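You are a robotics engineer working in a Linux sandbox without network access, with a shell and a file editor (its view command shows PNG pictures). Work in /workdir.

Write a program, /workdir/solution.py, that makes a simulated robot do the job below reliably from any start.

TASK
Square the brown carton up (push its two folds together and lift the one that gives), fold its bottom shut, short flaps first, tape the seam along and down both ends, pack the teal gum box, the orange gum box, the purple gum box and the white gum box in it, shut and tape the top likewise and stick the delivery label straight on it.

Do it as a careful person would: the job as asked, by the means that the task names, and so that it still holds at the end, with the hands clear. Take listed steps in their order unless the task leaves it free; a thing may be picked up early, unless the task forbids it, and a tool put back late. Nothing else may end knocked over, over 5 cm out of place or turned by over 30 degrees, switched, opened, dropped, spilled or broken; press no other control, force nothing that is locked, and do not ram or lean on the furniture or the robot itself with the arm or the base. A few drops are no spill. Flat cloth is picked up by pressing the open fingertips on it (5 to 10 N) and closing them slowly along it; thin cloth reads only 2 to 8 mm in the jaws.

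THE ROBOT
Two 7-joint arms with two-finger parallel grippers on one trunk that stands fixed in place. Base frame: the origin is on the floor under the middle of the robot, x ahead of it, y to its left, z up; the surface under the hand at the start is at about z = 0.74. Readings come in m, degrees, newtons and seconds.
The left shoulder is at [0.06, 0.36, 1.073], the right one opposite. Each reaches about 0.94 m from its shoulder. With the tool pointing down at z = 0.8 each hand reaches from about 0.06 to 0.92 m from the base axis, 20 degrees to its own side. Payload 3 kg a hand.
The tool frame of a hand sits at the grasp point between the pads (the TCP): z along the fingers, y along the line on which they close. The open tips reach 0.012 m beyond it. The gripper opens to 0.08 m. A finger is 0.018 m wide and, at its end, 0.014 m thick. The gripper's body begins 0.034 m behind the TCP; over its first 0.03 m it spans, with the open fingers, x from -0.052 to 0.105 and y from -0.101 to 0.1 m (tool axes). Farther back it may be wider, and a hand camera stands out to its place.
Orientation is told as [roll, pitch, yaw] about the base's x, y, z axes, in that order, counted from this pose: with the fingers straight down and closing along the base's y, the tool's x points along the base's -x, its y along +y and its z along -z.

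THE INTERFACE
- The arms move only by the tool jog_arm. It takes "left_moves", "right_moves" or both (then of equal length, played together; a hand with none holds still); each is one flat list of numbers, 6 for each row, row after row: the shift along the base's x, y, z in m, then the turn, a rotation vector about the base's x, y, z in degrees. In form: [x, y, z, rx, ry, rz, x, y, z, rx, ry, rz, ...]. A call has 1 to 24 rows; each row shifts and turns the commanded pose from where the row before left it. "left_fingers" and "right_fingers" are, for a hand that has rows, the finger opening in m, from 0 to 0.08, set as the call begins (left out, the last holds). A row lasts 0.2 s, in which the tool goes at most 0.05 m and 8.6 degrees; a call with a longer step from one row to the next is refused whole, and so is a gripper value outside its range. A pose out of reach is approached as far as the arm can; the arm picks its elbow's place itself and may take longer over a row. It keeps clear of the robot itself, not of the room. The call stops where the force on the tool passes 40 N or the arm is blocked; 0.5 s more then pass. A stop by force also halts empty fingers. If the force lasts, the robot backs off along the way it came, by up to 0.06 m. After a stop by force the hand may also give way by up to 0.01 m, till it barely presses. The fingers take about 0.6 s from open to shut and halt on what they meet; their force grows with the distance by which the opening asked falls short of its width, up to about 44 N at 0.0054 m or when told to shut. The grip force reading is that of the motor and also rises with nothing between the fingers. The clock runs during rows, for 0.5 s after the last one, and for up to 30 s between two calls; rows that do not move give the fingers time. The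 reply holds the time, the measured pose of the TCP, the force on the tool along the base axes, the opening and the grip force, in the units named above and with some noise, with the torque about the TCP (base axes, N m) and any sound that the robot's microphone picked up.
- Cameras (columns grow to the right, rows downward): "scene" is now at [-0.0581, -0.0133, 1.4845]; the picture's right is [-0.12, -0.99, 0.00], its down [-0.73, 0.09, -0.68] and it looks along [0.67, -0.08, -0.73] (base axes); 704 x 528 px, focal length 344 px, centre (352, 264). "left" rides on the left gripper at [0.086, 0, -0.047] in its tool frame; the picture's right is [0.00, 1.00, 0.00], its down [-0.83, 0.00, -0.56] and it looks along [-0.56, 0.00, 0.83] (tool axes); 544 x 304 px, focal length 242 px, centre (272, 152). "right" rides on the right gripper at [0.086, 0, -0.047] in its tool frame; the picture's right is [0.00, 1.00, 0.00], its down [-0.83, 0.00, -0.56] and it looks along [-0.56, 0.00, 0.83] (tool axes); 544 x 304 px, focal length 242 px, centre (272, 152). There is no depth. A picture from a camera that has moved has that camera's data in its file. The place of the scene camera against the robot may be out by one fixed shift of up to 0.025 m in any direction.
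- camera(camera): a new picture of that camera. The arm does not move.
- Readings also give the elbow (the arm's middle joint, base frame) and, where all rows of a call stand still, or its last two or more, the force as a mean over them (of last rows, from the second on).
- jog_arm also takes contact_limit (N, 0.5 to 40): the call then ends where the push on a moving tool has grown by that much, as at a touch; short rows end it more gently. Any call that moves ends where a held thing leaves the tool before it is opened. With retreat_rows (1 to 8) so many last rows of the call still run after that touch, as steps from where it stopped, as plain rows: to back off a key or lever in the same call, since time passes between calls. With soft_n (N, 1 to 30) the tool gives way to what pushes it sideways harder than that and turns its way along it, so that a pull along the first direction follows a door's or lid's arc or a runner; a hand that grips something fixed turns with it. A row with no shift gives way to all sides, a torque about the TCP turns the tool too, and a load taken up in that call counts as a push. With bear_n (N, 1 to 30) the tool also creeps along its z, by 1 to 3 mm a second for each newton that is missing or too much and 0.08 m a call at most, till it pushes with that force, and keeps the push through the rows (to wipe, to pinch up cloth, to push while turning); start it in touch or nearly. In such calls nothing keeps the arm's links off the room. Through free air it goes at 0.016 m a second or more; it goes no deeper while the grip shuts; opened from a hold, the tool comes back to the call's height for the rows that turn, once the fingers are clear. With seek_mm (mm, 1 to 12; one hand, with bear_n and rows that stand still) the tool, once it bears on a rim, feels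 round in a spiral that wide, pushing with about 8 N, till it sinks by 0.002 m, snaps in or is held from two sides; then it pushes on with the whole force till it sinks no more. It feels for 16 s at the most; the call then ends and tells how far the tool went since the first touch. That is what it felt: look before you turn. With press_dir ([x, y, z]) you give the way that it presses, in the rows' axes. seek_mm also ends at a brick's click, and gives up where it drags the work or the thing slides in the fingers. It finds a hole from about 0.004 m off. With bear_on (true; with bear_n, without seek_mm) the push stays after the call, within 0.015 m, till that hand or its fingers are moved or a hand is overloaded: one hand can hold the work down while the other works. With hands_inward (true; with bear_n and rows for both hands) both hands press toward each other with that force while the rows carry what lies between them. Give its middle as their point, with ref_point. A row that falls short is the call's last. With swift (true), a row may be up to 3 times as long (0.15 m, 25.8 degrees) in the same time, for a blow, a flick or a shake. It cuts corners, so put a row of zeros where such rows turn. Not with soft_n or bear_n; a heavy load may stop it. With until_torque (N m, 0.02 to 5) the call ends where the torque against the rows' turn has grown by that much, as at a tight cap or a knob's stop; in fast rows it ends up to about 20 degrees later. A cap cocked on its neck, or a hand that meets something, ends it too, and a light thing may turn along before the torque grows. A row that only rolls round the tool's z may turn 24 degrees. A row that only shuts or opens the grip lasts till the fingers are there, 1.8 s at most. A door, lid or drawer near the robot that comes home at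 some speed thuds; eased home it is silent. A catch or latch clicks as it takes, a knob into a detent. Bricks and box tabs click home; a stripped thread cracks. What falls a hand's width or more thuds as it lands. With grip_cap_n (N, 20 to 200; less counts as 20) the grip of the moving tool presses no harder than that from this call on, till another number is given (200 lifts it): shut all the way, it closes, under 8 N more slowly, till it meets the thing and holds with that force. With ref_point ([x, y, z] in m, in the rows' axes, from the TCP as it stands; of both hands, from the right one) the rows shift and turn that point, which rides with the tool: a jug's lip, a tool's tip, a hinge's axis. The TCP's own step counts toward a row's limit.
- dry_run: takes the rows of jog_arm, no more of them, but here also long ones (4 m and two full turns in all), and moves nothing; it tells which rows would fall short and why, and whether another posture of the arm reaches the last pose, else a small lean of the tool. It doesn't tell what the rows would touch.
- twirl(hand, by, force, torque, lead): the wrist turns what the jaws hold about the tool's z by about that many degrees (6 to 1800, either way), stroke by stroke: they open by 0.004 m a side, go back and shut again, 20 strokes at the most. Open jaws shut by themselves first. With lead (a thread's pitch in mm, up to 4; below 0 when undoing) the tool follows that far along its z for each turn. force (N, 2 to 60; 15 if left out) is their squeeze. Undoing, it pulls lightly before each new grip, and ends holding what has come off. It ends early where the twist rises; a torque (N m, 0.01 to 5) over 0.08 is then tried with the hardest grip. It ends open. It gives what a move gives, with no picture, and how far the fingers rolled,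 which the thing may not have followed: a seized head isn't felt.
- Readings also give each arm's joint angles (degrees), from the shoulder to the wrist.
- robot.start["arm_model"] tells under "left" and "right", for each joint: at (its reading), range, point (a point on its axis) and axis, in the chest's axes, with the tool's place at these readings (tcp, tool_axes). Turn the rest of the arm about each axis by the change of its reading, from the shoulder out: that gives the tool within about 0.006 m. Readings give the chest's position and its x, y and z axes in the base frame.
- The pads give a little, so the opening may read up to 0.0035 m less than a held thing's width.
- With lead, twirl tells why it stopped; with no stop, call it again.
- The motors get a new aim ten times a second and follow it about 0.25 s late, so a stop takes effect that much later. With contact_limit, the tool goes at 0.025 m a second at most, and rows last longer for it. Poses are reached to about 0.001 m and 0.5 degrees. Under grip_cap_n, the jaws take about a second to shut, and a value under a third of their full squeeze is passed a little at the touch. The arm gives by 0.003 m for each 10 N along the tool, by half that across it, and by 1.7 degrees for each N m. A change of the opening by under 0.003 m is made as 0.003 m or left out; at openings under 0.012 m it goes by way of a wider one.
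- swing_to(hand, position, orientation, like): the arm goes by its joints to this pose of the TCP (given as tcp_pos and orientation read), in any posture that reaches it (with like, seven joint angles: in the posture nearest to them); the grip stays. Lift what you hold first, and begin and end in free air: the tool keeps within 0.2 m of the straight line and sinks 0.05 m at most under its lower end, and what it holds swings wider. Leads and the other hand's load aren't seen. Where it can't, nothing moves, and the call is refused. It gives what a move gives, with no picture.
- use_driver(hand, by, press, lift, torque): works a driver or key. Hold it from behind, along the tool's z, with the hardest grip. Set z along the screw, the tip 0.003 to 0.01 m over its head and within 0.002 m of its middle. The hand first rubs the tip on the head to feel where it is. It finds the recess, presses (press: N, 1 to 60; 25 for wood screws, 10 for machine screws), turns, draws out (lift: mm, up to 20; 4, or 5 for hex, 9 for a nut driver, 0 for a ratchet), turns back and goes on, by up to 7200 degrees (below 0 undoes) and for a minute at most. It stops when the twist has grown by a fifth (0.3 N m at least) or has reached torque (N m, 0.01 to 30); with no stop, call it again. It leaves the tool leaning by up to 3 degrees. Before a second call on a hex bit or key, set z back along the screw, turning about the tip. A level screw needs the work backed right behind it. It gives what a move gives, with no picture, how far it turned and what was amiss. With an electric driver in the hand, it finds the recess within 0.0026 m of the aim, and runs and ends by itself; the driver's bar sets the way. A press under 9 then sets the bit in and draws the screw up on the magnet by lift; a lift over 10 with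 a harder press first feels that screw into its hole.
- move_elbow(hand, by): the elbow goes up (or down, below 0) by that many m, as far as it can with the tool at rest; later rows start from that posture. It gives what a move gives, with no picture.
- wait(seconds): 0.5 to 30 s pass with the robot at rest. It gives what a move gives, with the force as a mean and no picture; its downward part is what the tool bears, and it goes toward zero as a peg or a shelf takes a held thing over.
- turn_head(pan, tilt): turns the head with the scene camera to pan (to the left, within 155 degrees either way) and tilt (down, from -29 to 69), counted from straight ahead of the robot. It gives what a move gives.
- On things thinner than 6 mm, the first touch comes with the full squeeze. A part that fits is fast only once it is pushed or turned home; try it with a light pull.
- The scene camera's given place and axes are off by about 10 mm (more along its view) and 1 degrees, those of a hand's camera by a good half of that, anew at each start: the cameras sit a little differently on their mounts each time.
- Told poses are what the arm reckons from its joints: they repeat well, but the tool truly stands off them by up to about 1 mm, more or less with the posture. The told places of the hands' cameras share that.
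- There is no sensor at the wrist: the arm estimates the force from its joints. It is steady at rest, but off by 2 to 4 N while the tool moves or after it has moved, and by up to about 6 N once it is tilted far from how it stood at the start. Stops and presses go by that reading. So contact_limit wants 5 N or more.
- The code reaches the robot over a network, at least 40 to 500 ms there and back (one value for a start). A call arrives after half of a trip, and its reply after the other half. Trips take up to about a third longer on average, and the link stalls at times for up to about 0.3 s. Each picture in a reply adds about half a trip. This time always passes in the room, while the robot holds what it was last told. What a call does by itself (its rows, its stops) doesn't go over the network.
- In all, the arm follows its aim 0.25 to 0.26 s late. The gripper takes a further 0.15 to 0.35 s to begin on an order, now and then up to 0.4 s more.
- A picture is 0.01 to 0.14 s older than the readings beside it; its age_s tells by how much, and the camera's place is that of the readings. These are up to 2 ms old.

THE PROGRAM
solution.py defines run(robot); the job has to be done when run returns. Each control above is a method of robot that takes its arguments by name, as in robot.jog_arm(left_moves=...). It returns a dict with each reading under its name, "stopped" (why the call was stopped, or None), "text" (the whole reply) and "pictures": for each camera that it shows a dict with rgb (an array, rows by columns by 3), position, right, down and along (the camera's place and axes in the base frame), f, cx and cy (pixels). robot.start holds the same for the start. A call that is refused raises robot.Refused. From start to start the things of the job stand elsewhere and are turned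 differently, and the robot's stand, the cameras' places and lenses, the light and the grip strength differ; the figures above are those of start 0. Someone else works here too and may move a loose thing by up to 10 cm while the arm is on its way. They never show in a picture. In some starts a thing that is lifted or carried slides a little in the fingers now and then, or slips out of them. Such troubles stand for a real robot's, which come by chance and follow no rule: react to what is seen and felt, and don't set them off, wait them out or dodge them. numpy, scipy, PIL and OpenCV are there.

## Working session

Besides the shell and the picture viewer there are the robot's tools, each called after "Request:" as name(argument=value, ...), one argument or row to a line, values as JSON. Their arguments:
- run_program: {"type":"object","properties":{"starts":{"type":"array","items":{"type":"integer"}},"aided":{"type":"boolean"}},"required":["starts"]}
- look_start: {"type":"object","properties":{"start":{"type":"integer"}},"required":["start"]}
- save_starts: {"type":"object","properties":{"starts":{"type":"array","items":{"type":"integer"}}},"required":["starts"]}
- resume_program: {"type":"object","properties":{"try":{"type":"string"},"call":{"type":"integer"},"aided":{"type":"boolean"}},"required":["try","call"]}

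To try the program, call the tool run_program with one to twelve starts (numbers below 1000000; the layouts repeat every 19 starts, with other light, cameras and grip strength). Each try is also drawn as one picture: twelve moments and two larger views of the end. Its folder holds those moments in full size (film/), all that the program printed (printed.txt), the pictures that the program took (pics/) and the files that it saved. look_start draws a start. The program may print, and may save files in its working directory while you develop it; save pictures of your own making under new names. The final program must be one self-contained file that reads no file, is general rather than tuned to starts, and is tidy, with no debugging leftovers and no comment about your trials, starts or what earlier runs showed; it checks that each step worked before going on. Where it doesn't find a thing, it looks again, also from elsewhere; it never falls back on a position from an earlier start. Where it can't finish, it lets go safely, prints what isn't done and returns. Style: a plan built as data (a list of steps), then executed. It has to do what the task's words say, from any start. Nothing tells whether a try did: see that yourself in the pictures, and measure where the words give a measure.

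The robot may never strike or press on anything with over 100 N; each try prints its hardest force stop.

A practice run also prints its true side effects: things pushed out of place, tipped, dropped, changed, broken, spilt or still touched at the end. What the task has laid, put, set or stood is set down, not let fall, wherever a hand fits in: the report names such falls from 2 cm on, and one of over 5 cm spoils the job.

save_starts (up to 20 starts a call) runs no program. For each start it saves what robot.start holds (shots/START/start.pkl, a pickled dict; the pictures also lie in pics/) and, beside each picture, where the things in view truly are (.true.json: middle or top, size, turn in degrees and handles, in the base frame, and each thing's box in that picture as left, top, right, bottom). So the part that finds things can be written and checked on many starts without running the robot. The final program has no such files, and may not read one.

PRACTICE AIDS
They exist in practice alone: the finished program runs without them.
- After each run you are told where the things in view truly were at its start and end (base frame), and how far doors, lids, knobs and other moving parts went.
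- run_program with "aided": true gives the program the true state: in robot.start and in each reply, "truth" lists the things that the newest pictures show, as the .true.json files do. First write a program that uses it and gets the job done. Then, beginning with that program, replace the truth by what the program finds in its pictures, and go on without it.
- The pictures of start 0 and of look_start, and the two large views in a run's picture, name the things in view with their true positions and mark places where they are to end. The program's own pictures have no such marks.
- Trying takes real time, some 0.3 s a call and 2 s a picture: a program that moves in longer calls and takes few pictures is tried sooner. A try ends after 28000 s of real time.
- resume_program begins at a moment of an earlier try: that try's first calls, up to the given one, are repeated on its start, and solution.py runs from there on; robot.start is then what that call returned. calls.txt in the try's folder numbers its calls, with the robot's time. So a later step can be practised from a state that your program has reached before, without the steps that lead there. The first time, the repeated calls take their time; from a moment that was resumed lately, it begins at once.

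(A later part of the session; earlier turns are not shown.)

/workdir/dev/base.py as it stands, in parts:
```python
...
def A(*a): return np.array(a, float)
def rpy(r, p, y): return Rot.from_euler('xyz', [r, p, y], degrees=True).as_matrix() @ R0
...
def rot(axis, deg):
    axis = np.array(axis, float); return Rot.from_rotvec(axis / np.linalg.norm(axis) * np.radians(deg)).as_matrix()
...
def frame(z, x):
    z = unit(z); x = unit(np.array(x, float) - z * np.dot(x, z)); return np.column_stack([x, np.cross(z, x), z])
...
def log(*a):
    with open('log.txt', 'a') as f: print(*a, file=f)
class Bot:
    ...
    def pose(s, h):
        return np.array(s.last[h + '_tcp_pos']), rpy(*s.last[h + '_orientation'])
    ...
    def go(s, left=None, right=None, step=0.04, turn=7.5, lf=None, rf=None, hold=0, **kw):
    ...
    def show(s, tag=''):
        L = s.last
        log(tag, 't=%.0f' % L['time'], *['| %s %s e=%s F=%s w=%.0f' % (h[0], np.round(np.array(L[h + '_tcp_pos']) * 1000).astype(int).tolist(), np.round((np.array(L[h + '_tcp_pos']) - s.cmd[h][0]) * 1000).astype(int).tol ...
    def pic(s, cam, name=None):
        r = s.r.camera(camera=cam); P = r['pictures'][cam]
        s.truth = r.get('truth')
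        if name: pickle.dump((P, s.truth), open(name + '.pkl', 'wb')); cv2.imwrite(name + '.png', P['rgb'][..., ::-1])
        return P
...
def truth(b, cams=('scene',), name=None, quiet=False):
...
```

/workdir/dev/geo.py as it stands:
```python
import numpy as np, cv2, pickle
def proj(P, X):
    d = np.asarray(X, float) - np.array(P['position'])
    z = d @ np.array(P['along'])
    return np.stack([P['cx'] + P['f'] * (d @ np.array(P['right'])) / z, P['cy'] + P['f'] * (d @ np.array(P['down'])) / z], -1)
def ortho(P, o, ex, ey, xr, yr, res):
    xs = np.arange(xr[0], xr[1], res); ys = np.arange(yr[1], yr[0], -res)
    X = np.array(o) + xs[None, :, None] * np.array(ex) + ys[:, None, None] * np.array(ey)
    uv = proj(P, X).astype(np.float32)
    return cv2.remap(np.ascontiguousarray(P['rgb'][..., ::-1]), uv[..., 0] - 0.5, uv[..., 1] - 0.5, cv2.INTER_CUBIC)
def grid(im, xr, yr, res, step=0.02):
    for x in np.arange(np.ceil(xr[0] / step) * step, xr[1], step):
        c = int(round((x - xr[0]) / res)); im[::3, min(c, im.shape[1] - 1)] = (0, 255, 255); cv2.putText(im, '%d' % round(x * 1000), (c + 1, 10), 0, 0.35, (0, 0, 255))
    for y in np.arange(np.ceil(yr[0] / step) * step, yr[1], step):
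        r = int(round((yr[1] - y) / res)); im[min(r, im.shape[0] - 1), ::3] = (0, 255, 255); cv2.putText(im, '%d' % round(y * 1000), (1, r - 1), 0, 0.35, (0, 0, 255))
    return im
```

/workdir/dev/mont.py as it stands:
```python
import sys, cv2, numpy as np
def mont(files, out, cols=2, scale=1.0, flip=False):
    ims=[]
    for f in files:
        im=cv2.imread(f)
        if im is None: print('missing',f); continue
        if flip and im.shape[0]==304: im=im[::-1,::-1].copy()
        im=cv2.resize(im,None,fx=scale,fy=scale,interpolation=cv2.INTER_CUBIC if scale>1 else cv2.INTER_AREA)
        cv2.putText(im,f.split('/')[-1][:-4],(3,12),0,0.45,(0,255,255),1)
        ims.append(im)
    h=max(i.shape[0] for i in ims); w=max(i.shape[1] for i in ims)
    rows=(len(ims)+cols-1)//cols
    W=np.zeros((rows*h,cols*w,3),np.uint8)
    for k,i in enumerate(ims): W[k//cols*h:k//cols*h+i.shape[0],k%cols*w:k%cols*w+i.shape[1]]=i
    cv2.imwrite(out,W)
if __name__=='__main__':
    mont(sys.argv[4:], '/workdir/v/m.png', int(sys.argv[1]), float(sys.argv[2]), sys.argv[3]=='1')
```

```bash
/workdir/dev/L
```

```text
009_start12 12:46:07
STOPPED stopped in row 3 (left hand): the force on the tool passed its limit at 40 N (the readings are from after the 
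(15,0.006,15,0.005) 9N:2.0 13N:2.0 18N:2.0 23N:2.0 26N:2.0 0N:2.0
(15,0.006,15,0.008) 9N:2.1 14N:2.1 17N:11.6
(15,0.006,15,0.011) 10N:2.1 13N:2.1 18N:2.1 23N:2.1 27N:2.1 28N:12.6
(15,0.006,-10,0.001) 0N:2.0 1N:2.0 1N:2.0 0N:2.0 0N:2.0 0N:2.0
STOPPED stopped in row 3 (left hand): the force on the tool passed its limit at 40 N (the readings are from after the 
(6,0.002,15,0.005) 1N:2.0 1N:2.0 2N:2.0 2N:2.0 2N:2.0 2N:2.0
STOPPED stopped in row 3 (right hand): the force on the tool passed its limit at 40 N (the readings are from after the
(6,0.002,15,0.008) 2N:2.0 3N:2.0 3N:2.0 3N:2.0 2N:2.0 2N:2.0
(6,0.002,15,0.011) 1N:2.0 2N:2.0 2N:2.0 2N:2.0 3N:2.0 2N:2.0
(6,0.002,-10,0.001) -0N:2.0 0N:2.0 0N:2.0 1N:2.0 1N:2.0 0N:2.0
(-6,0.001,15,0.005) 1N:2.0 2N:2.0 3N:2.0 3N:2.0 2N:2.0 3N:2.0
(-6,0.001,15,0.008) 1N:2.0 2N:2.0 2N:2.0 2N:2.0 2N:2.0 2N:2.0
(-6,0.001,15,0.011) 1N:2.0 2N:2.0 2N:2.0 2N:2.0 2N:2.0 1N:2.0
(-6,0.001,-10,0.001) -1N:2.0 -0N:2.0 -0N:2.0 -0N:2.0 -0N:2.0 -0N:2.0
```

```bash
cd /workdir/dev && cat > e7.py <<'EOF'
def run(robot):
    b = Bot(robot)
    T = {t['name']: t for t in robot.start['truth']}
    c = A(*T['brown carton']['centre']); c[2] = 0.74; yaw = np.radians(T['brown carton']['yaw'])
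    ex = A(np.cos(yaw), np.sin(yaw), 0); ey = np.cross(Z, ex)
    def L(x, z, t=15):
        t = np.radians(t); R = frame(-Z*np.cos(t) + ex*np.sin(t), -ex); return (c + ex*x + Z*z - R @ A(-0.009, 0, 0.012), R)
    def Rr(x, z, t=15):
        t = np.radians(t); R = frame(-Z*np.cos(t) - ex*np.sin(t), ex); return (c + ex*x + Z*z - R @ A(-0.009, 0, 0.012), R)
    def arc(th, r=0.0, dx=0.0, t=15):
        a = np.radians(th); return Rr(0.095 + dx + (0.125 - r)*np.cos(a), 0.0045 + (0.125 - r)*np.sin(a), t)
    b.go(left=L(-0.11, 0.15), right=Rr(0.235, 0.15), lf=0.05, rf=0.05)
    b.go(left=L(-0.11, 0.025), right=Rr(0.235, 0.025))
    b.go(left=L(-0.11, 0.0048), right=Rr(0.235, 0.0087), step=0.005)
    b.go(left=L(-0.089, 0.0048), right=Rr(0.215, 0.0087), step=0.004); b.show()
    for th in (8, 20, 40):
        b.go(right=arc(th, 0.003, -0.003), step=0.008, hold=2); b.show('th=%d' % th)
        truth(b, ('scene',), 'c%d' % th)
    b.go(right=[arc(th, 0.002, -0.003) for th in (50, 60, 70)], left=[L(-0.09, 0.0062, 21), L(-0.09, 0.0078, 27), L(-0.09, 0.009, 32)], step=0.008); b.show(); truth(b, ('scene',), 'c70')
    b.go(right=[arc(th, r, -0.002) for th, r in ((76, 0.004), (82, 0.007))], step=0.008); b.show(); truth(b, ('scene',), 'c82')
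    b.go(left=L(-0.11, 0.012, 32), step=0.008); b.show(); truth(b, ('scene',), 'w')
    b.go(left=L(-0.2, 0.08, 32), step=0.03)
    for th in (90, 105, 120, 130):
        b.go(right=arc(th, 0.007, -0.002), step=0.008, hold=2); b.show('th=%d' % th)
        truth(b, ('scene',), 'v%d' % th)
    b.go(right=[arc(120, 0.006), arc(105, 0.004), arc(92, 0.001), arc(92, -0.05)], step=0.01); b.show()
    truth(b, ('scene','right'), 'e')
EOF
cat base.py e7.py > ../solution.py
```

```text
(no output)
```

Request:
run_program(
  starts=[12],
  aided=true,
)

```text
start 12: the program ran to its end; ended at 33 s after 28 calls; force stops 0; side effects: none; picture: runs/010_start12/film.png
truly, at the start (base frame, m): brown carton middle [0.502, -0.188, 0.742], turned -103.0 degrees; teal gum box middle [0.551, 0.181, 0.758], turned -148.0 degrees; brown carton inside top [0.462, -0.178, 0.806], turned -103.0 degrees; orange gum box middle [0.712, -0.143, 0.758], turned 179.0 degrees; purple gum box middle [0.425, 0.114, 0.758], turned -144.0 degrees; white gum box middle [0.624, 0.057, 0.758], turned -74.0 degrees; delivery label middle [0.799, 0.067, 0.815], turned -87.0 degrees; brown carton front top flap middle [0.58, -0.206, 0.742], turned to 0.0 degrees (shut 90.0, open 0.0); brown carton left top flap middle [0.584, -0.174, 0.748], turned to 0.0 degrees (shut 90.0, open 0.0); brown carton back top flap middle [0.552, -0.328, 0.75], turned to 0.0 degrees (shut 90.0, open 0.0); brown carton left wall middle [0.51, -0.156, 0.748], turned to 2.0 degrees (shut 90.0, open 0.0); brown carton back wall middle [0.474, -0.309, 0.75], turned to 178.0 degrees (shut 90.0, open 0.0); brown carton left bottom flap middle [0.436, -0.139, 0.748], turned to 0.0 degrees (shut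 90.0, open 0.0); brown carton front bottom flap middle [0.425, -0.17, 0.742], turned to 0.0 degrees (shut 90.0, open 0.0); brown carton back bottom flap middle [0.396, -0.291, 0.75], turned to 0.0 degrees (shut 90.0, open 0.0); white lead middle [0.591, 0.28, 0.743]
truly, at the end (base frame, m): brown carton middle [0.505, -0.176, 0.742], turned -103.0 degrees; teal gum box middle [0.551, 0.181, 0.758], turned -148.0 degrees; orange gum box middle [0.712, -0.143, 0.758], turned 179.0 degrees; purple gum box middle [0.425, 0.114, 0.758], turned -144.0 degrees; white gum box middle [0.624, 0.057, 0.758], turned -74.0 degrees; delivery label middle [0.799, 0.067, 0.815], turned -87.0 degrees; brown carton back wall middle [0.5, -0.197, 0.868], turned to 100.4 degrees (shut 90.0, open 0.0); brown carton left wall middle [0.525, -0.092, 0.806], turned to 79.6 degrees (shut 90.0, open 0.0); brown carton right wall middle [0.481, -0.281, 0.805], turned to 79.6 degrees (shut 90.0, open 0.0); brown carton back bottom flap middle [0.422, -0.179, 0.868], turned to 0.0 degrees (shut 90.0, open 0.0); brown carton back top flap middle [0.578, -0.215, 0.868], turned to 0.0 degrees (shut 90.0, open 0.0); brown carton left bottom flap middle [0.451, -0.075, 0.806], turned to 0.0 degrees (shut 90.0, open 0.0); brown carton left top flap middle [0.599, -0.109, 0.806], turned to 0.0 degrees (shut 90.0, open 0.0); brown carton right bottom flap middle [0.407, -0.263, 0.805], turned to -0.0 degrees (shut 90.0, open 0.0); brown carton right top flap middle [0.555, -0.298, 0.805], turned to -0.0 degrees (shut 90.0, open 0.0); brown carton front bottom flap middle [0.427, -0.157, 0.742], turned to 0.1 degrees (shut 90.0, open 0.0)
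truly, parts that move: brown carton front top flap turns from 90 (shut) to 0 (open) degrees: 0 at the start, 0 to 0.1 on the way, 0.1 at the end; brown carton left top flap turns from 90 (shut) to 0 (open) degrees: 0 at the start, 0 to 0 on the way, 0 at the end; brown carton back top flap turns from 90 (shut) to 0 (open) degrees: 0 at the start, 0 to 0 on the way, 0 at the end; brown carton left wall turns from 90 (shut) to 0 (open) degrees: 2 at the start, 2 to 133.1 on the way, 79.6 at the end; brown carton back wall turns from 90 (shut) to 0 (open) degrees: 178 at the start, 46.9 to 178 on the way, 100.4 at the end; brown carton left bottom flap turns from 90 (shut) to 0 (open) degrees: 0 at the start, 0 to 0 on the way, 0 at the end; brown carton front bottom flap turns from 90 (shut) to 0 (open) degrees: 0 at the start, 0 to 0.1 on the way, 0.1 at the end; brown carton back bottom flap turns from 90 (shut) to 0 (open) degrees: 0 at the start, 0 to 0 on the way, 0 at the end
```

```bash
/workdir/dev/L
```

```text
010_start12 12:48:43
 t=8 | l [527,-85,754] e=[2,5,0] F=[1,11,2] w=50 | r [450,-413,758] e=[-1,-4,0] F=[-3,-11,0] w=50
th=8 t=10 | l [528,-84,754] e=[3,6,0] F=[2,14,2] w=50 | r [450,-411,771] e=[-2,-4,0] F=[-4,-14,-2] w=50
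   T c8 C[0.503,-0.187,0.746] yaw -103.0 tilt 2 bw=178.0 lw=2.0
th=20 t=12 | l [528,-84,754] e=[3,6,0] F=[3,13,2] w=50 | r [451,-405,796] e=[-2,-4,1] F=[-4,-12,0] w=50
   T c20 C[0.503,-0.188,0.742] yaw -103.0 tilt 0 bw=159.8 lw=20.2
th=40 t=14 | l [528,-84,754] e=[3,6,0] F=[3,13,2] w=50 | r [456,-384,834] e=[-1,-3,2] F=[-4,-11,4] w=50
   T c40 C[0.503,-0.188,0.742] yaw -103.0 tilt 0 bw=139.4 lw=40.7
 t=17 | l [528,-84,755] e=[2,3,1] F=[0,6,3] w=50 | r [469,-332,872] e=[-1,-1,3] F=[-3,-6,6] w=50
   T c70 C[0.502,-0.19,0.745] yaw -103.0 tilt 2 bw=106.0 lw=74.0
 t=18 | l [528,-84,755] e=[2,3,1] F=[1,6,3] w=50 | r [474,-308,877] e=[0,-2,7] F=[-4,-8,17] w=50
   T c82 C[0.502,-0.191,0.746] yaw -103.0 tilt 2 bw=94.5 lw=85.5
 t=20 | l [530,-68,758] e=[0,-1,1] F=[-1,0,-1] w=50 | r [474,-308,878] e=[-1,-2,7] F=[-3,-7,16] w=50
   T w C[0.502,-0.19,0.742] yaw -103.0 tilt 0 bw=96.6 lw=83.4
th=90 t=23 | l [550,20,825] e=[0,-1,0] F=[0,0,0] w=50 | r [478,-291,879] e=[0,-1,7] F=[-4,-3,17] w=50
   T v90 C[0.503,-0.19,0.742] yaw -103.0 tilt 0 bw=88.8 lw=91.2
th=105 t=25 | l [550,20,825] e=[0,-1,0] F=[0,0,-1] w=50 | r [486,-259,875] e=[0,1,7] F=[-1,1,16] w=50
   T v105 C[0.503,-0.19,0.742] yaw -103.0 tilt 0 bw=73.7 lw=106.3 rw=106.3
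th=120 t=27 | l [550,20,825] e=[0,-1,0] F=[0,0,-1] w=50 | r [491,-232,859] e=[0,1,3] F=[0,1,6] w=50
   T v120 C[0.501,-0.194,0.742] yaw -103.0 tilt 0 bw=55.9 lw=124.1 rw=124.1
th=130 t=29 | l [550,20,825] e=[0,0,0] F=[0,0,0] w=50 | r [494,-216,844] e=[-2,0,0] F=[-2,-2,2] w=50
   T v130 C[0.502,-0.191,0.742] yaw -103.0 tilt 0 bw=46.9 lw=133.1 rw=133.1
 t=33 | l [550,20,825] e=[0,-1,0] F=[0,0,0] w=50 | r [478,-287,928] e=[-1,-1,0] F=[-1,0,-1] w=50
   T e C[0.505,-0.176,0.742] yaw -103.0 tilt 0 bw=100.4 lw=79.6 rw=79.6
```

```bash
cd /workdir; python3 - <<'EOF'
import sys; sys.path.insert(0,'/workdir/dev')
from geo import *
ims=[]
for s in (0,2,8,12,7,9,10,13):
    P=pickle.load(open(f'shots/{s}/start.pkl','rb'))['pictures']['scene']
    xr=(-0.5,0.7); yr=(0.15,1.05); res=0.003
    im=ortho(P,(0,0,0.74),(0,-1,0),(1,0,0),xr,yr,res)
    grid(im,xr,yr,res,0.1); cv2.putText(im,str(s),(350,290),0,0.7,(255,255,255),2)
    ims.append(im)
cv2.imwrite('/workdir/v/m.png',np.vstack([np.hstack(ims[:4]),np.hstack(ims[4:])]))
EOF
```

```text
(no output)
```

View /workdir/v/m.png

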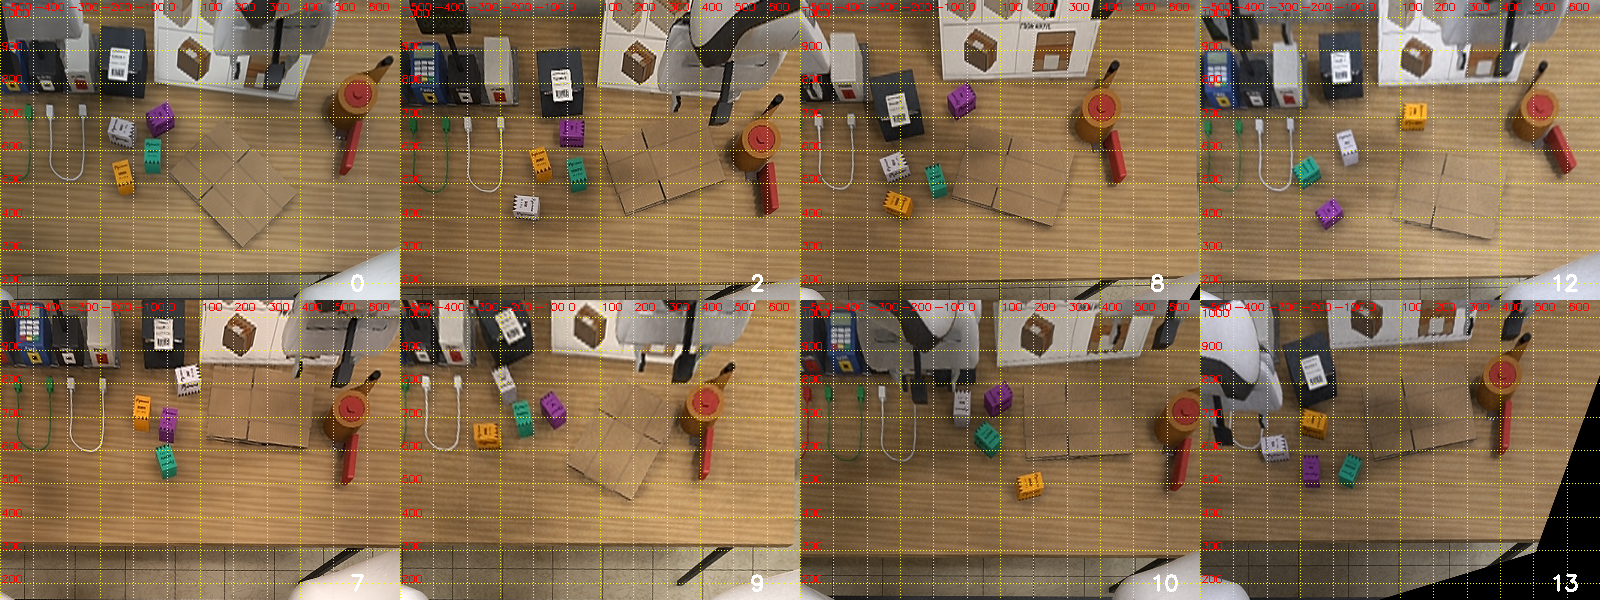

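```bash
cd /workdir/dev
cat > e8.py <<'EOF'
def dirn(a): return A(np.cos(np.radians(a)), np.sin(np.radians(a)), 0)
def lean(out, t):
    """camera outward, wrist leaning outward by t"""
    t = np.radians(t); return frame(-Z*np.cos(t) - out*np.sin(t), out)
def at(pt, R, tip=(-0.009, 0, 0.012)): return (pt - R @ np.array(tip), R)
def split(h, R):
    ax = np.cross(-Z, R[:, 2]); s = np.linalg.norm(ax); tilt = ax / s * np.arctan2(s, -R[2, 2]) if s > 1e-6 else np.zeros(3)
    U = Rot.from_rotvec(-tilt).as_matrix() @ R
    yaw = np.degrees(np.arctan2(-U[1, 0], -U[0, 0])); mid = 60 if h == 'right' else -60
    return tilt, (yaw - mid + 180) % 360 - 180 + mid
def via(b, h, goal, n=6):
    (p, R), (q, Q) = b.cmd[h], goal; (t0, y0), (t1, y1) = split(h, R), split(h, Q)
    return [(p + (q - p)*f, Rot.from_rotvec(t0 + (t1 - t0)*f).as_matrix() @ rpy(0, 0, y0 + (y1 - y0)*f)) for f in np.arange(1, n + 1)/n]
def fly(b, left=None, right=None, **kw):
    return b.go(left=left and via(b, 'left', left), right=right and via(b, 'right', right), step=0.049, turn=8.5, **kw)
def up(pose, dz): return (pose[0] + Z*dz, pose[1])
def turned(pose, pivot, Q, to=None): return ((pivot if to is None else to) + Q @ (pose[0] - pivot), Q @ pose[1])
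def square(b, c, ex):
    L = lambda x, z, t=15: at(c + ex*x + Z*z, lean(-ex, t))
    Rr = lambda x, z, t=15: at(c + ex*x + Z*z, lean(ex, t))
    def arc(th, r=0.0, dx=0.0, t=15):
        a = np.radians(th); return Rr(0.095 + dx + (0.125 - r)*np.cos(a), 0.0045 + (0.125 - r)*np.sin(a), t)
    fly(b, left=L(-0.11, 0.15), right=Rr(0.235, 0.15), lf=0.05, rf=0.05)
    b.go(left=L(-0.11, 0.025), right=Rr(0.235, 0.025))
    b.go(left=L(-0.11, 0.0048), right=Rr(0.235, 0.0087), step=0.005)
    b.go(left=L(-0.089, 0.0048), right=Rr(0.215, 0.0087), step=0.004); b.show()
    b.go(right=[arc(th, 0.003, -0.003) for th in (8, 14, 20)], step=0.005); b.show('20')
    b.go(right=[arc(th, 0.003, -0.003) for th in (30, 40)], step=0.008); b.show('40')
    b.go(right=[arc(th, 0.002, -0.003) for th in (50, 60, 70)], left=[L(-0.09, 0.0062, 21), L(-0.09, 0.0078, 27), L(-0.09, 0.009, 32)], step=0.008)
    b.go(right=[arc(th, r, -0.002) for th, r in ((76, 0.004), (82, 0.007))], step=0.008); b.show('82')
    b.go(left=[L(-0.11, 0.012, 32), L(-0.22, 0.10, 32)], step=0.02)
    for th, r in ((90, 0.006), (100, 0.005), (110, 0.004), (120, 0.003), (130, 0.002), (138, 0.002), (130, 0.002), (120, 0.002), (110, 0.002), (100, 0.002), (90, 0.002)):
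        b.go(right=arc(th, r, -0.002), step=0.008, hold=2); b.show('th=%d' % th)
        if th >= 120 or th == 90: truth(b, ('scene',))
    b.go(right=arc(90, -0.05), step=0.01)
    return truth(b, ('scene',), 'sq')
def roll(b, u0, grip, centre, u1, to, sign, r0, half=0.099):
    """hug the end walls at grip, turn by 90 deg about u"""
    H = {h: turned(at(grip + u0*s*half, lean(u0*s, 45)), grip, rot(u0, -sign*r0)) for h, s in (('left', 1), ('right', -1))}
    off = lambda P, u, d, dz=0: dict(left=(P['left'][0] + u*d + Z*dz, P['left'][1]), right=(P['right'][0] - u*d + Z*dz, P['right'][1]))
    fly(b, **off(H, u0, 0.04, 0.12), lf=0.04, rf=0.04); b.go(**off(H, u0, 0.02)); b.show('beside')
    b.go(**off(H, u0, -0.004), step=0.005, hold=2); b.show('hug')
    H = off(H, u0, -0.004); yaw = np.degrees(np.arctan2(np.cross(u0, u1)[2], u0 @ u1))
    path = {h: [up(H[h], 0.02)] + [turned(H[h], centre, rot(Z, yaw*f) @ rot(u0, sign*90*f), centre + (to - centre)*f + Z*(0.02 + 0.03*np.sin(np.pi*f))) for f in np.arange(1, 13)/12] for h in H}
    b.go(**path, step=0.02, turn=6); b.show('turned')
    E = {h: up(path[h][-1], -0.02) for h in H}
    b.go(**E, step=0.005, hold=2); b.show('down'); truth(b, ('scene',), 'rolled')
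    b.go(**off(E, u1, 0.03), step=0.01); b.go(**off(E, u1, 0.05, 0.12))
def short_flaps(b, c, u, H, top=135):
    w = np.cross(Z, u)
    def P(s, al, rho, out=0.0):
        n = u*s; a = np.radians(al); t = np.radians(12)
        R = frame(-Z*np.cos(t) - n*np.sin(t), w*s); inward = -np.sign(R[:, 1] @ n)
        pt = c + n*(0.097 + out) + Z*(H - 0.004) + rho*(-n*np.sin(a) + Z*np.cos(a)) + 0.002*(n*np.cos(a) + Z*np.sin(a))
        return at(pt, R, (0, inward*(0.054 if al < 78 else 0.040), 0.012))
    both = lambda L: dict(left=[P(1, *a) for a in L], right=[P(-1, *a) for a in L])
    fly(b, left=up(P(1, 0, 0.045, 0.025), 0.06), right=up(P(-1, 0, 0.045, 0.025), 0.06), lf=0.08, rf=0.08)
    b.go(**both([(0, 0.045, 0.025)])); b.show('short')
    for L in ([(0, 0.045), (15, 0.045), (30, 0.044), (45, 0.042)], [(60, 0.040), (75, 0.038), (90, 0.024)], [(105, 0.025), (120, 0.026)], [(top, 0.028)]):
        b.go(**both(L), step=0.008, hold=2); b.show('short %d' % L[-1][0]); truth(b, ('scene', 'left'), 's%d' % L[-1][0])
    b.go(**both([(110, 0.025), (80, 0.025)]), step=0.006); b.go(left=up(b.cmd['left'], 0.1), right=up(b.cmd['right'], 0.1))
    truth(b, ('scene', 'left', 'right'), 'short')
def long_flaps(b, c, u, H):
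    w = np.cross(Z, u)
    def P(s, al, rho, out=0.0):
        n = w*s; a = np.radians(al)
        return at(c + n*(0.0645 + out) + Z*H + rho*(-n*np.sin(a) + Z*np.cos(a)) + 0.002*(n*np.cos(a) + Z*np.sin(a)), lean(n, 40), (-0.009 if al < 50 else 0.009, 0, 0.012))
    both = lambda L: dict(left=[P(1, *a) for a in L], right=[P(-1, *a) for a in L])
    fly(b, left=up(P(1, 0, 0.045, 0.04), 0.09), right=up(P(-1, 0, 0.045, 0.04), 0.09), lf=0.05, rf=0.05)
    b.go(**both([(0, 0.045, 0.02)])); b.show('long')
    for L in ([(0, 0.045), (15, 0.045), (30, 0.044), (45, 0.042)], [(60, 0.026), (75, 0.026)], [(92, 0.026)]):
        b.go(**both(L), step=0.008, hold=2); b.show('long %d' % L[-1][0]); truth(b, ('scene', 'left'), 'l%d' % L[-1][0])
    b.go(**both([(60, 0.03), (30, 0.04, 0.02)]), step=0.008); b.go(left=up(b.cmd['left'], 0.1), right=up(b.cmd['right'], 0.1))
    truth(b, ('scene', 'left', 'right'), 'long')
WORK = A(0.48, -0.16, 0.74); U = dirn(40)
EOF
cat > r8.py <<'EOF'
def run(robot):
    b = Bot(robot)
    T = {t['name']: t for t in robot.start['truth']}
    c = A(*T['brown carton']['centre']); c[2] = 0.74; ex = dirn(T['brown carton']['yaw'])
    T = square(b, c, ex)
    c = A(*T['brown carton']['centre']); c[2] = 0.74; ex = dirn(T['brown carton']['yaw'])
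    roll(b, -ex, c + Z*0.0665, c + Z*0.0665, U, WORK + Z*0.1115, 1, 35)
    truth(b, ('scene', 'left', 'right'), 'erect')
    short_flaps(b, WORK, U, 0.1595)
    long_flaps(b, WORK, U, 0.1595)
EOF
cat base.py e8.py r8.py > ../solution.py
```

```text
(no output)
```

Request:
run_program(
  starts=[12],
  aided=true,
)

```text
start 12: the program ran to its end; ended at 90 s after 76 calls; force stops 5, the hardest at 49 N; side effects: none; picture: runs/011_start12/film.png
truly, at the start (base frame, m): brown carton middle [0.502, -0.188, 0.742], turned -103.0 degrees; teal gum box middle [0.551, 0.181, 0.758], turned -148.0 degrees; brown carton inside top [0.462, -0.178, 0.806], turned -103.0 degrees; orange gum box middle [0.712, -0.143, 0.758], turned 179.0 degrees; purple gum box middle [0.425, 0.114, 0.758], turned -144.0 degrees; white gum box middle [0.624, 0.057, 0.758], turned -74.0 degrees; delivery label middle [0.799, 0.067, 0.815], turned -87.0 degrees; brown carton front top flap middle [0.58, -0.206, 0.742], turned to 0.0 degrees (shut 90.0, open 0.0); brown carton left top flap middle [0.584, -0.174, 0.748], turned to 0.0 degrees (shut 90.0, open 0.0); brown carton back top flap middle [0.552, -0.328, 0.75], turned to 0.0 degrees (shut 90.0, open 0.0); brown carton left wall middle [0.51, -0.156, 0.748], turned to 2.0 degrees (shut 90.0, open 0.0); brown carton back wall middle [0.474, -0.309, 0.75], turned to 178.0 degrees (shut 90.0, open 0.0); brown carton left bottom flap middle [0.436, -0.139, 0.748], turned to 0.0 degrees (shut 90.0, open 0.0); brown carton front bottom flap middle [0.425, -0.17, 0.742], turned to 0.0 degrees (shut 90.0, open 0.0); brown carton back bottom flap middle [0.396, -0.291, 0.75], turned to 0.0 degrees (shut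 90.0, open 0.0); white lead middle [0.591, 0.28, 0.743]
truly, at the end (base frame, m): brown carton middle [0.551, -0.107, 0.851], turned -142.0 degrees; purple gum box middle [0.425, 0.114, 0.758], turned -144.0 degrees; brown carton back bottom flap middle [0.564, -0.233, 0.932], turned to 1.4 degrees (shut 90.0, open 0.0); brown carton right bottom flap middle [0.48, -0.229, 0.928], turned to -1.2 degrees (shut 90.0, open 0.0); brown carton front bottom flap middle [0.552, -0.107, 0.932], turned to 1.4 degrees (shut 90.0, open 0.0); brown carton left bottom flap middle [0.636, -0.112, 0.928], turned to -1.3 degrees (shut 90.0, open 0.0); brown carton back wall middle [0.564, -0.234, 0.851], turned to 122.9 degrees (shut 90.0, open 0.0); brown carton right wall middle [0.481, -0.229, 0.851], turned to 57.1 degrees (shut 90.0, open 0.0); brown carton left wall middle [0.635, -0.112, 0.851], turned to 57.1 degrees (shut 90.0, open 0.0); brown carton right top flap middle [0.481, -0.229, 0.775], turned to -0.0 degrees (shut 90.0, open 0.0); brown carton front top flap middle [0.551, -0.106, 0.771], turned to -0.2 degrees (shut 90.0, open 0.0); red tape gun middle [0.666, -0.52, 0.769], turned 24.0 degrees; carton leaflet middle [0.925, -0.25, 0.873], turned -90.0 degrees
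truly, parts that move: brown carton front top flap turns from 90 (shut) to 0 (open) degrees: 0 at the start, -1.5 to 0.9 on the way, -0.2 at the end; brown carton left top flap turns from 90 (shut) to 0 (open) degrees: 0 at the start, 0 to 0 on the way, -0 at the end; brown carton back top flap turns from 90 (shut) to 0 (open) degrees: 0 at the start, -0.6 to 0.8 on the way, -0.1 at the end; brown carton left wall turns from 90 (shut) to 0 (open) degrees: 2 at the start, 2 to 135 on the way, 57.1 at the end; brown carton back wall turns from 90 (shut) to 0 (open) degrees: 178 at the start, 45 to 178 on the way, 122.9 at the end; brown carton left bottom flap turns from 90 (shut) to 0 (open) degrees: 0 at the start, -1.5 to 1.4 on the way, -1.3 at the end; brown carton front bottom flap turns from 90 (shut) to 0 (open) degrees: 0 at the start, -0.1 to 4.1 on the way, 1.4 at the end; brown carton back bottom flap turns from 90 (shut) to 0 (open) degrees: 0 at the start, -0.4 to 3.9 on the way, 1.4 at the end
```

```bash
/workdir/dev/L
```

```text
011_start12 12:55:07
 t=9 | l [526,-85,754] e=[2,5,0] F=[2,11,-1] w=50 | r [450,-413,758] e=[-1,-4,0] F=[-4,-10,0] w=50
20 t=11 | l [527,-84,754] e=[3,5,0] F=[2,13,0] w=50 | r [453,-405,796] e=[0,-4,1] F=[-4,-13,0] w=50
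40 t=13 | l [527,-84,754] e=[3,5,0] F=[2,13,0] w=50 | r [458,-384,835] e=[0,-4,2] F=[-4,-12,5] w=50
82 t=17 | l [527,-84,755] e=[1,3,1] F=[2,7,1] w=50 | r [476,-309,877] e=[1,-3,7] F=[-5,-8,16] w=50
th=90 t=21 | l [554,40,846] e=[-1,0,1] F=[0,-1,-1] w=50 | r [480,-291,879] e=[1,-1,6] F=[-3,-3,13] w=50
   T  C[0.503,-0.191,0.742] yaw -103.0 tilt 0 bw=88.4 lw=91.6
th=100 t=23 | l [554,40,846] e=[-1,0,1] F=[0,-1,-1] w=50 | r [485,-270,877] e=[2,0,5] F=[-2,0,12] w=50
th=110 t=25 | l [554,40,846] e=[-1,0,0] F=[0,-1,-1] w=50 | r [489,-249,871] e=[2,1,4] F=[0,0,8] w=50
th=120 t=26 | l [554,40,846] e=[-1,0,0] F=[0,-1,-1] w=50 | r [494,-230,862] e=[1,1,2] F=[1,0,4] w=50
   T  C[0.503,-0.191,0.742] yaw -103.0 tilt 0 bw=58.0 lw=122.0 rw=122.0
th=130 t=28 | l [554,40,846] e=[-1,0,0] F=[0,-1,-1] w=50 | r [497,-213,849] e=[1,0,1] F=[0,-1,4] w=50
   T  C[0.503,-0.191,0.742] yaw -103.0 tilt 0 bw=47.8 lw=132.2 rw=132.2
th=138 t=30 | l [554,40,846] e=[-1,0,1] F=[0,0,-1] w=50 | r [501,-204,844] e=[2,-3,8] F=[-6,-7,21] w=50
   T  C[0.505,-0.187,0.742] yaw -103.0 tilt 0 bw=45.0 lw=135.0 rw=135.0
th=130 t=32 | l [554,40,846] e=[-1,0,0] F=[0,-1,0] w=50 | r [496,-213,848] e=[0,0,0] F=[-2,1,1] w=50
   T  C[0.503,-0.19,0.742] yaw -103.0 tilt 0 bw=47.7 lw=132.3 rw=132.3
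th=120 t=33 | l [554,39,846] e=[-1,-1,0] F=[0,-1,0] w=50 | r [493,-230,860] e=[1,0,0] F=[0,1,-1] w=50
   T  C[0.503,-0.19,0.742] yaw -103.0 tilt 0 bw=57.3 lw=122.7 rw=122.7
th=110 t=35 | l [554,40,846] e=[-1,0,0] F=[0,-1,0] w=50 | r [488,-250,869] e=[1,0,0] F=[0,2,0] w=50
th=100 t=37 | l [554,40,846] e=[-1,0,0] F=[0,-1,0] w=50 | r [484,-269,874] e=[1,0,0] F=[0,1,0] w=50
th=90 t=38 | l [554,39,846] e=[-1,-1,0] F=[0,0,-1] w=50 | r [479,-290,877] e=[0,1,0] F=[-1,0,0] w=50
   T  C[0.505,-0.185,0.742] yaw -103.0 tilt 0 bw=89.2 lw=90.8
   T sq C[0.505,-0.184,0.742] yaw -103.0 tilt 0 bw=93.2 lw=86.8
beside t=44 | l [534,-54,809] e=[0,0,1] F=[-1,-1,0] w=40 | r [474,-313,808] e=[0,1,-1] F=[-1,1,-1] w=40
hug t=46 | l [530,-73,809] e=[2,3,1] F=[0,8,-1] w=40 | r [478,-294,808] e=[-1,-3,0] F=[-4,-8,-1] w=40
  ! left hand out of reach,approached as far as the arm can: row 24 (row 24: the arm is stretched; short by 0.003 m and 4.0 degrees)
  ! left hand out of reach,approached as far as the arm can: row 1 (row 1: the arm is stretched; short by 0.003 m and 4.0 degrees)
turned t=52 | l [562,-81,881] e=[0,0,0] F=[9,8,-1] w=40 | r [398,-238,874] e=[1,-6,1] F=[-6,-7,1] w=40
  ! left hand out of reach,approached as far as the arm can: row 1 (row 1: the arm is stretched; short by 0.004 m and 2.0 degrees)
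down t=53 | l [561,-81,880] e=[0,0,0] F=[10,9,0] w=40 | r [398,-238,871] e=[1,-6,18] F=[-7,-7,1] w=40
   T rolled C[0.436,-0.108,0.868] yaw -135.0 tilt 86 bw=95.3 lw=84.7 rw=84.7
  ! left hand out of reach,approached as far as the arm can: row 1 (row 1: the arm is stretched; short by 0.01 m and 4.0 degrees)
  ! left hand out of reach,approached as far as the arm can: row 1 (row 1: the arm is stretched; short by 0.026 m and 3.0 degrees)
   T erect C[0.427,-0.113,0.851] yaw -134.0 tilt 90 bw=93.9 lw=86.1 rw=86.1
STOPPED stopped in row 2 (right hand): the force on the tool passed its limit at 40 N (the readings are from after the
short t=61 | l [616,-46,975] e=[0,0,0] F=[1,0,0] w=80 | r [377,-254,909] e=[0,0,0] F=[-2,0,3] w=80
short 45 t=64 | l [578,-78,932] e=[3,2,5] F=[3,1,9] w=80 | r [384,-239,926] e=[0,1,-1] F=[-3,0,2] w=80
   T s45 C[0.501,-0.08,0.851] yaw -168.0 tilt 90 bw=88.9 fbf=1.2 lbf=1.3 lw=91.1 rbf=4.1 rw=91.1
STOPPED stopped in row 5 (left hand): the force on the tool passed its limit at 45 N (the readings are from after the 
short 90 t=66 | l [579,-84,933] e=[0,0,0] F=[0,1,4] w=80 | r [391,-234,911] e=[0,0,0] F=[-2,0,0] w=80
   T s90 C[0.505,-0.081,0.851] yaw -167.0 tilt 90 bw=86.3 fbf=1.5 lbf=1.3 lw=93.7 rbf=1.7 rw=93.7
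STOPPED stopped in row 5 (left hand): the force on the tool passed its limit at 49 N (the readings are from after the 
short 120 t=68 | l [580,-86,933] e=[0,0,0] F=[0,0,4] w=80 | r [394,-234,910] e=[0,0,0] F=[-2,0,-1] w=80
   T s120 C[0.507,-0.082,0.851] yaw -166.0 tilt 90 bw=86.8 fbf=1.3 lbf=1.3 lw=93.2 rbf=2.4 rw=93.2
STOPPED stopped in row 5 (left hand): the force on the tool passed its limit at 49 N (the readings are from after the 
short 135 t=70 | l [581,-87,933] e=[0,0,0] F=[-1,0,6] w=80 | r [396,-233,908] e=[0,0,0] F=[0,-1,0] w=80
   T s135 C[0.509,-0.082,0.851] yaw -165.0 tilt 90 bw=87.9 lbf=1.3 lw=92.1 rbf=1.7 rw=92.1
STOPPED stopped in row 6 (left hand): the force on the tool passed its limit at 46 N (the readings are from after the 
   T short C[0.51,-0.082,0.851] yaw -164.0 tilt 90 bw=88.7 lbf=1.4 lw=91.3 rbf=1.5 rw=91.3
long t=78 | l [415,-83,947] e=[0,0,-1] F=[-1,-2,0] w=50 | r [544,-237,947] e=[-1,0,-1] F=[2,-1,1] w=50
long 45 t=81 | l [448,-120,933] e=[0,1,-1] F=[-3,2,2] w=50 | r [511,-199,933] e=[-1,0,-1] F=[2,-3,3] w=50
   T l45 C[0.515,-0.082,0.851] yaw -140.0 tilt 90 bbf=3.6 bw=146.8 fbf=4.0 ftf=-1.5 lbf=-1.5 lw=33.2 rbf=-1.4 rw=33.2
long 75 t=83 | l [454,-128,922] e=[1,1,-1] F=[-1,2,1] w=50 | r [506,-191,923] e=[-1,0,-1] F=[1,-3,4] w=50
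   T l75 C[0.524,-0.089,0.851] yaw -140.0 tilt 90 bbf=2.7 bw=158.4 fbf=2.6 ftf=-1.2 lbf=-1.4 lw=21.6 rbf=-1.3 rw=21.6
long 92 t=85 | l [455,-130,915] e=[1,0,-1] F=[-1,2,1] w=50 | r [505,-190,915] e=[-1,0,0] F=[1,-2,2] w=50
   T l92 C[0.526,-0.091,0.851] yaw -140.0 tilt 90 bbf=2.1 bw=160.5 fbf=2.0 ftf=-1.0 lbf=-1.4 lw=19.5 rbf=-1.3 rw=19.5
   T long C[0.551,-0.107,0.851] yaw -142.0 tilt 90 bbf=1.4 bw=122.9 cl[0.925,-0.25,0.873] yaw -90.0 tilt 0 fbf=1.4 lbf=-1.3 lw=57.1 rbf=-1.2 rw=57.1
```

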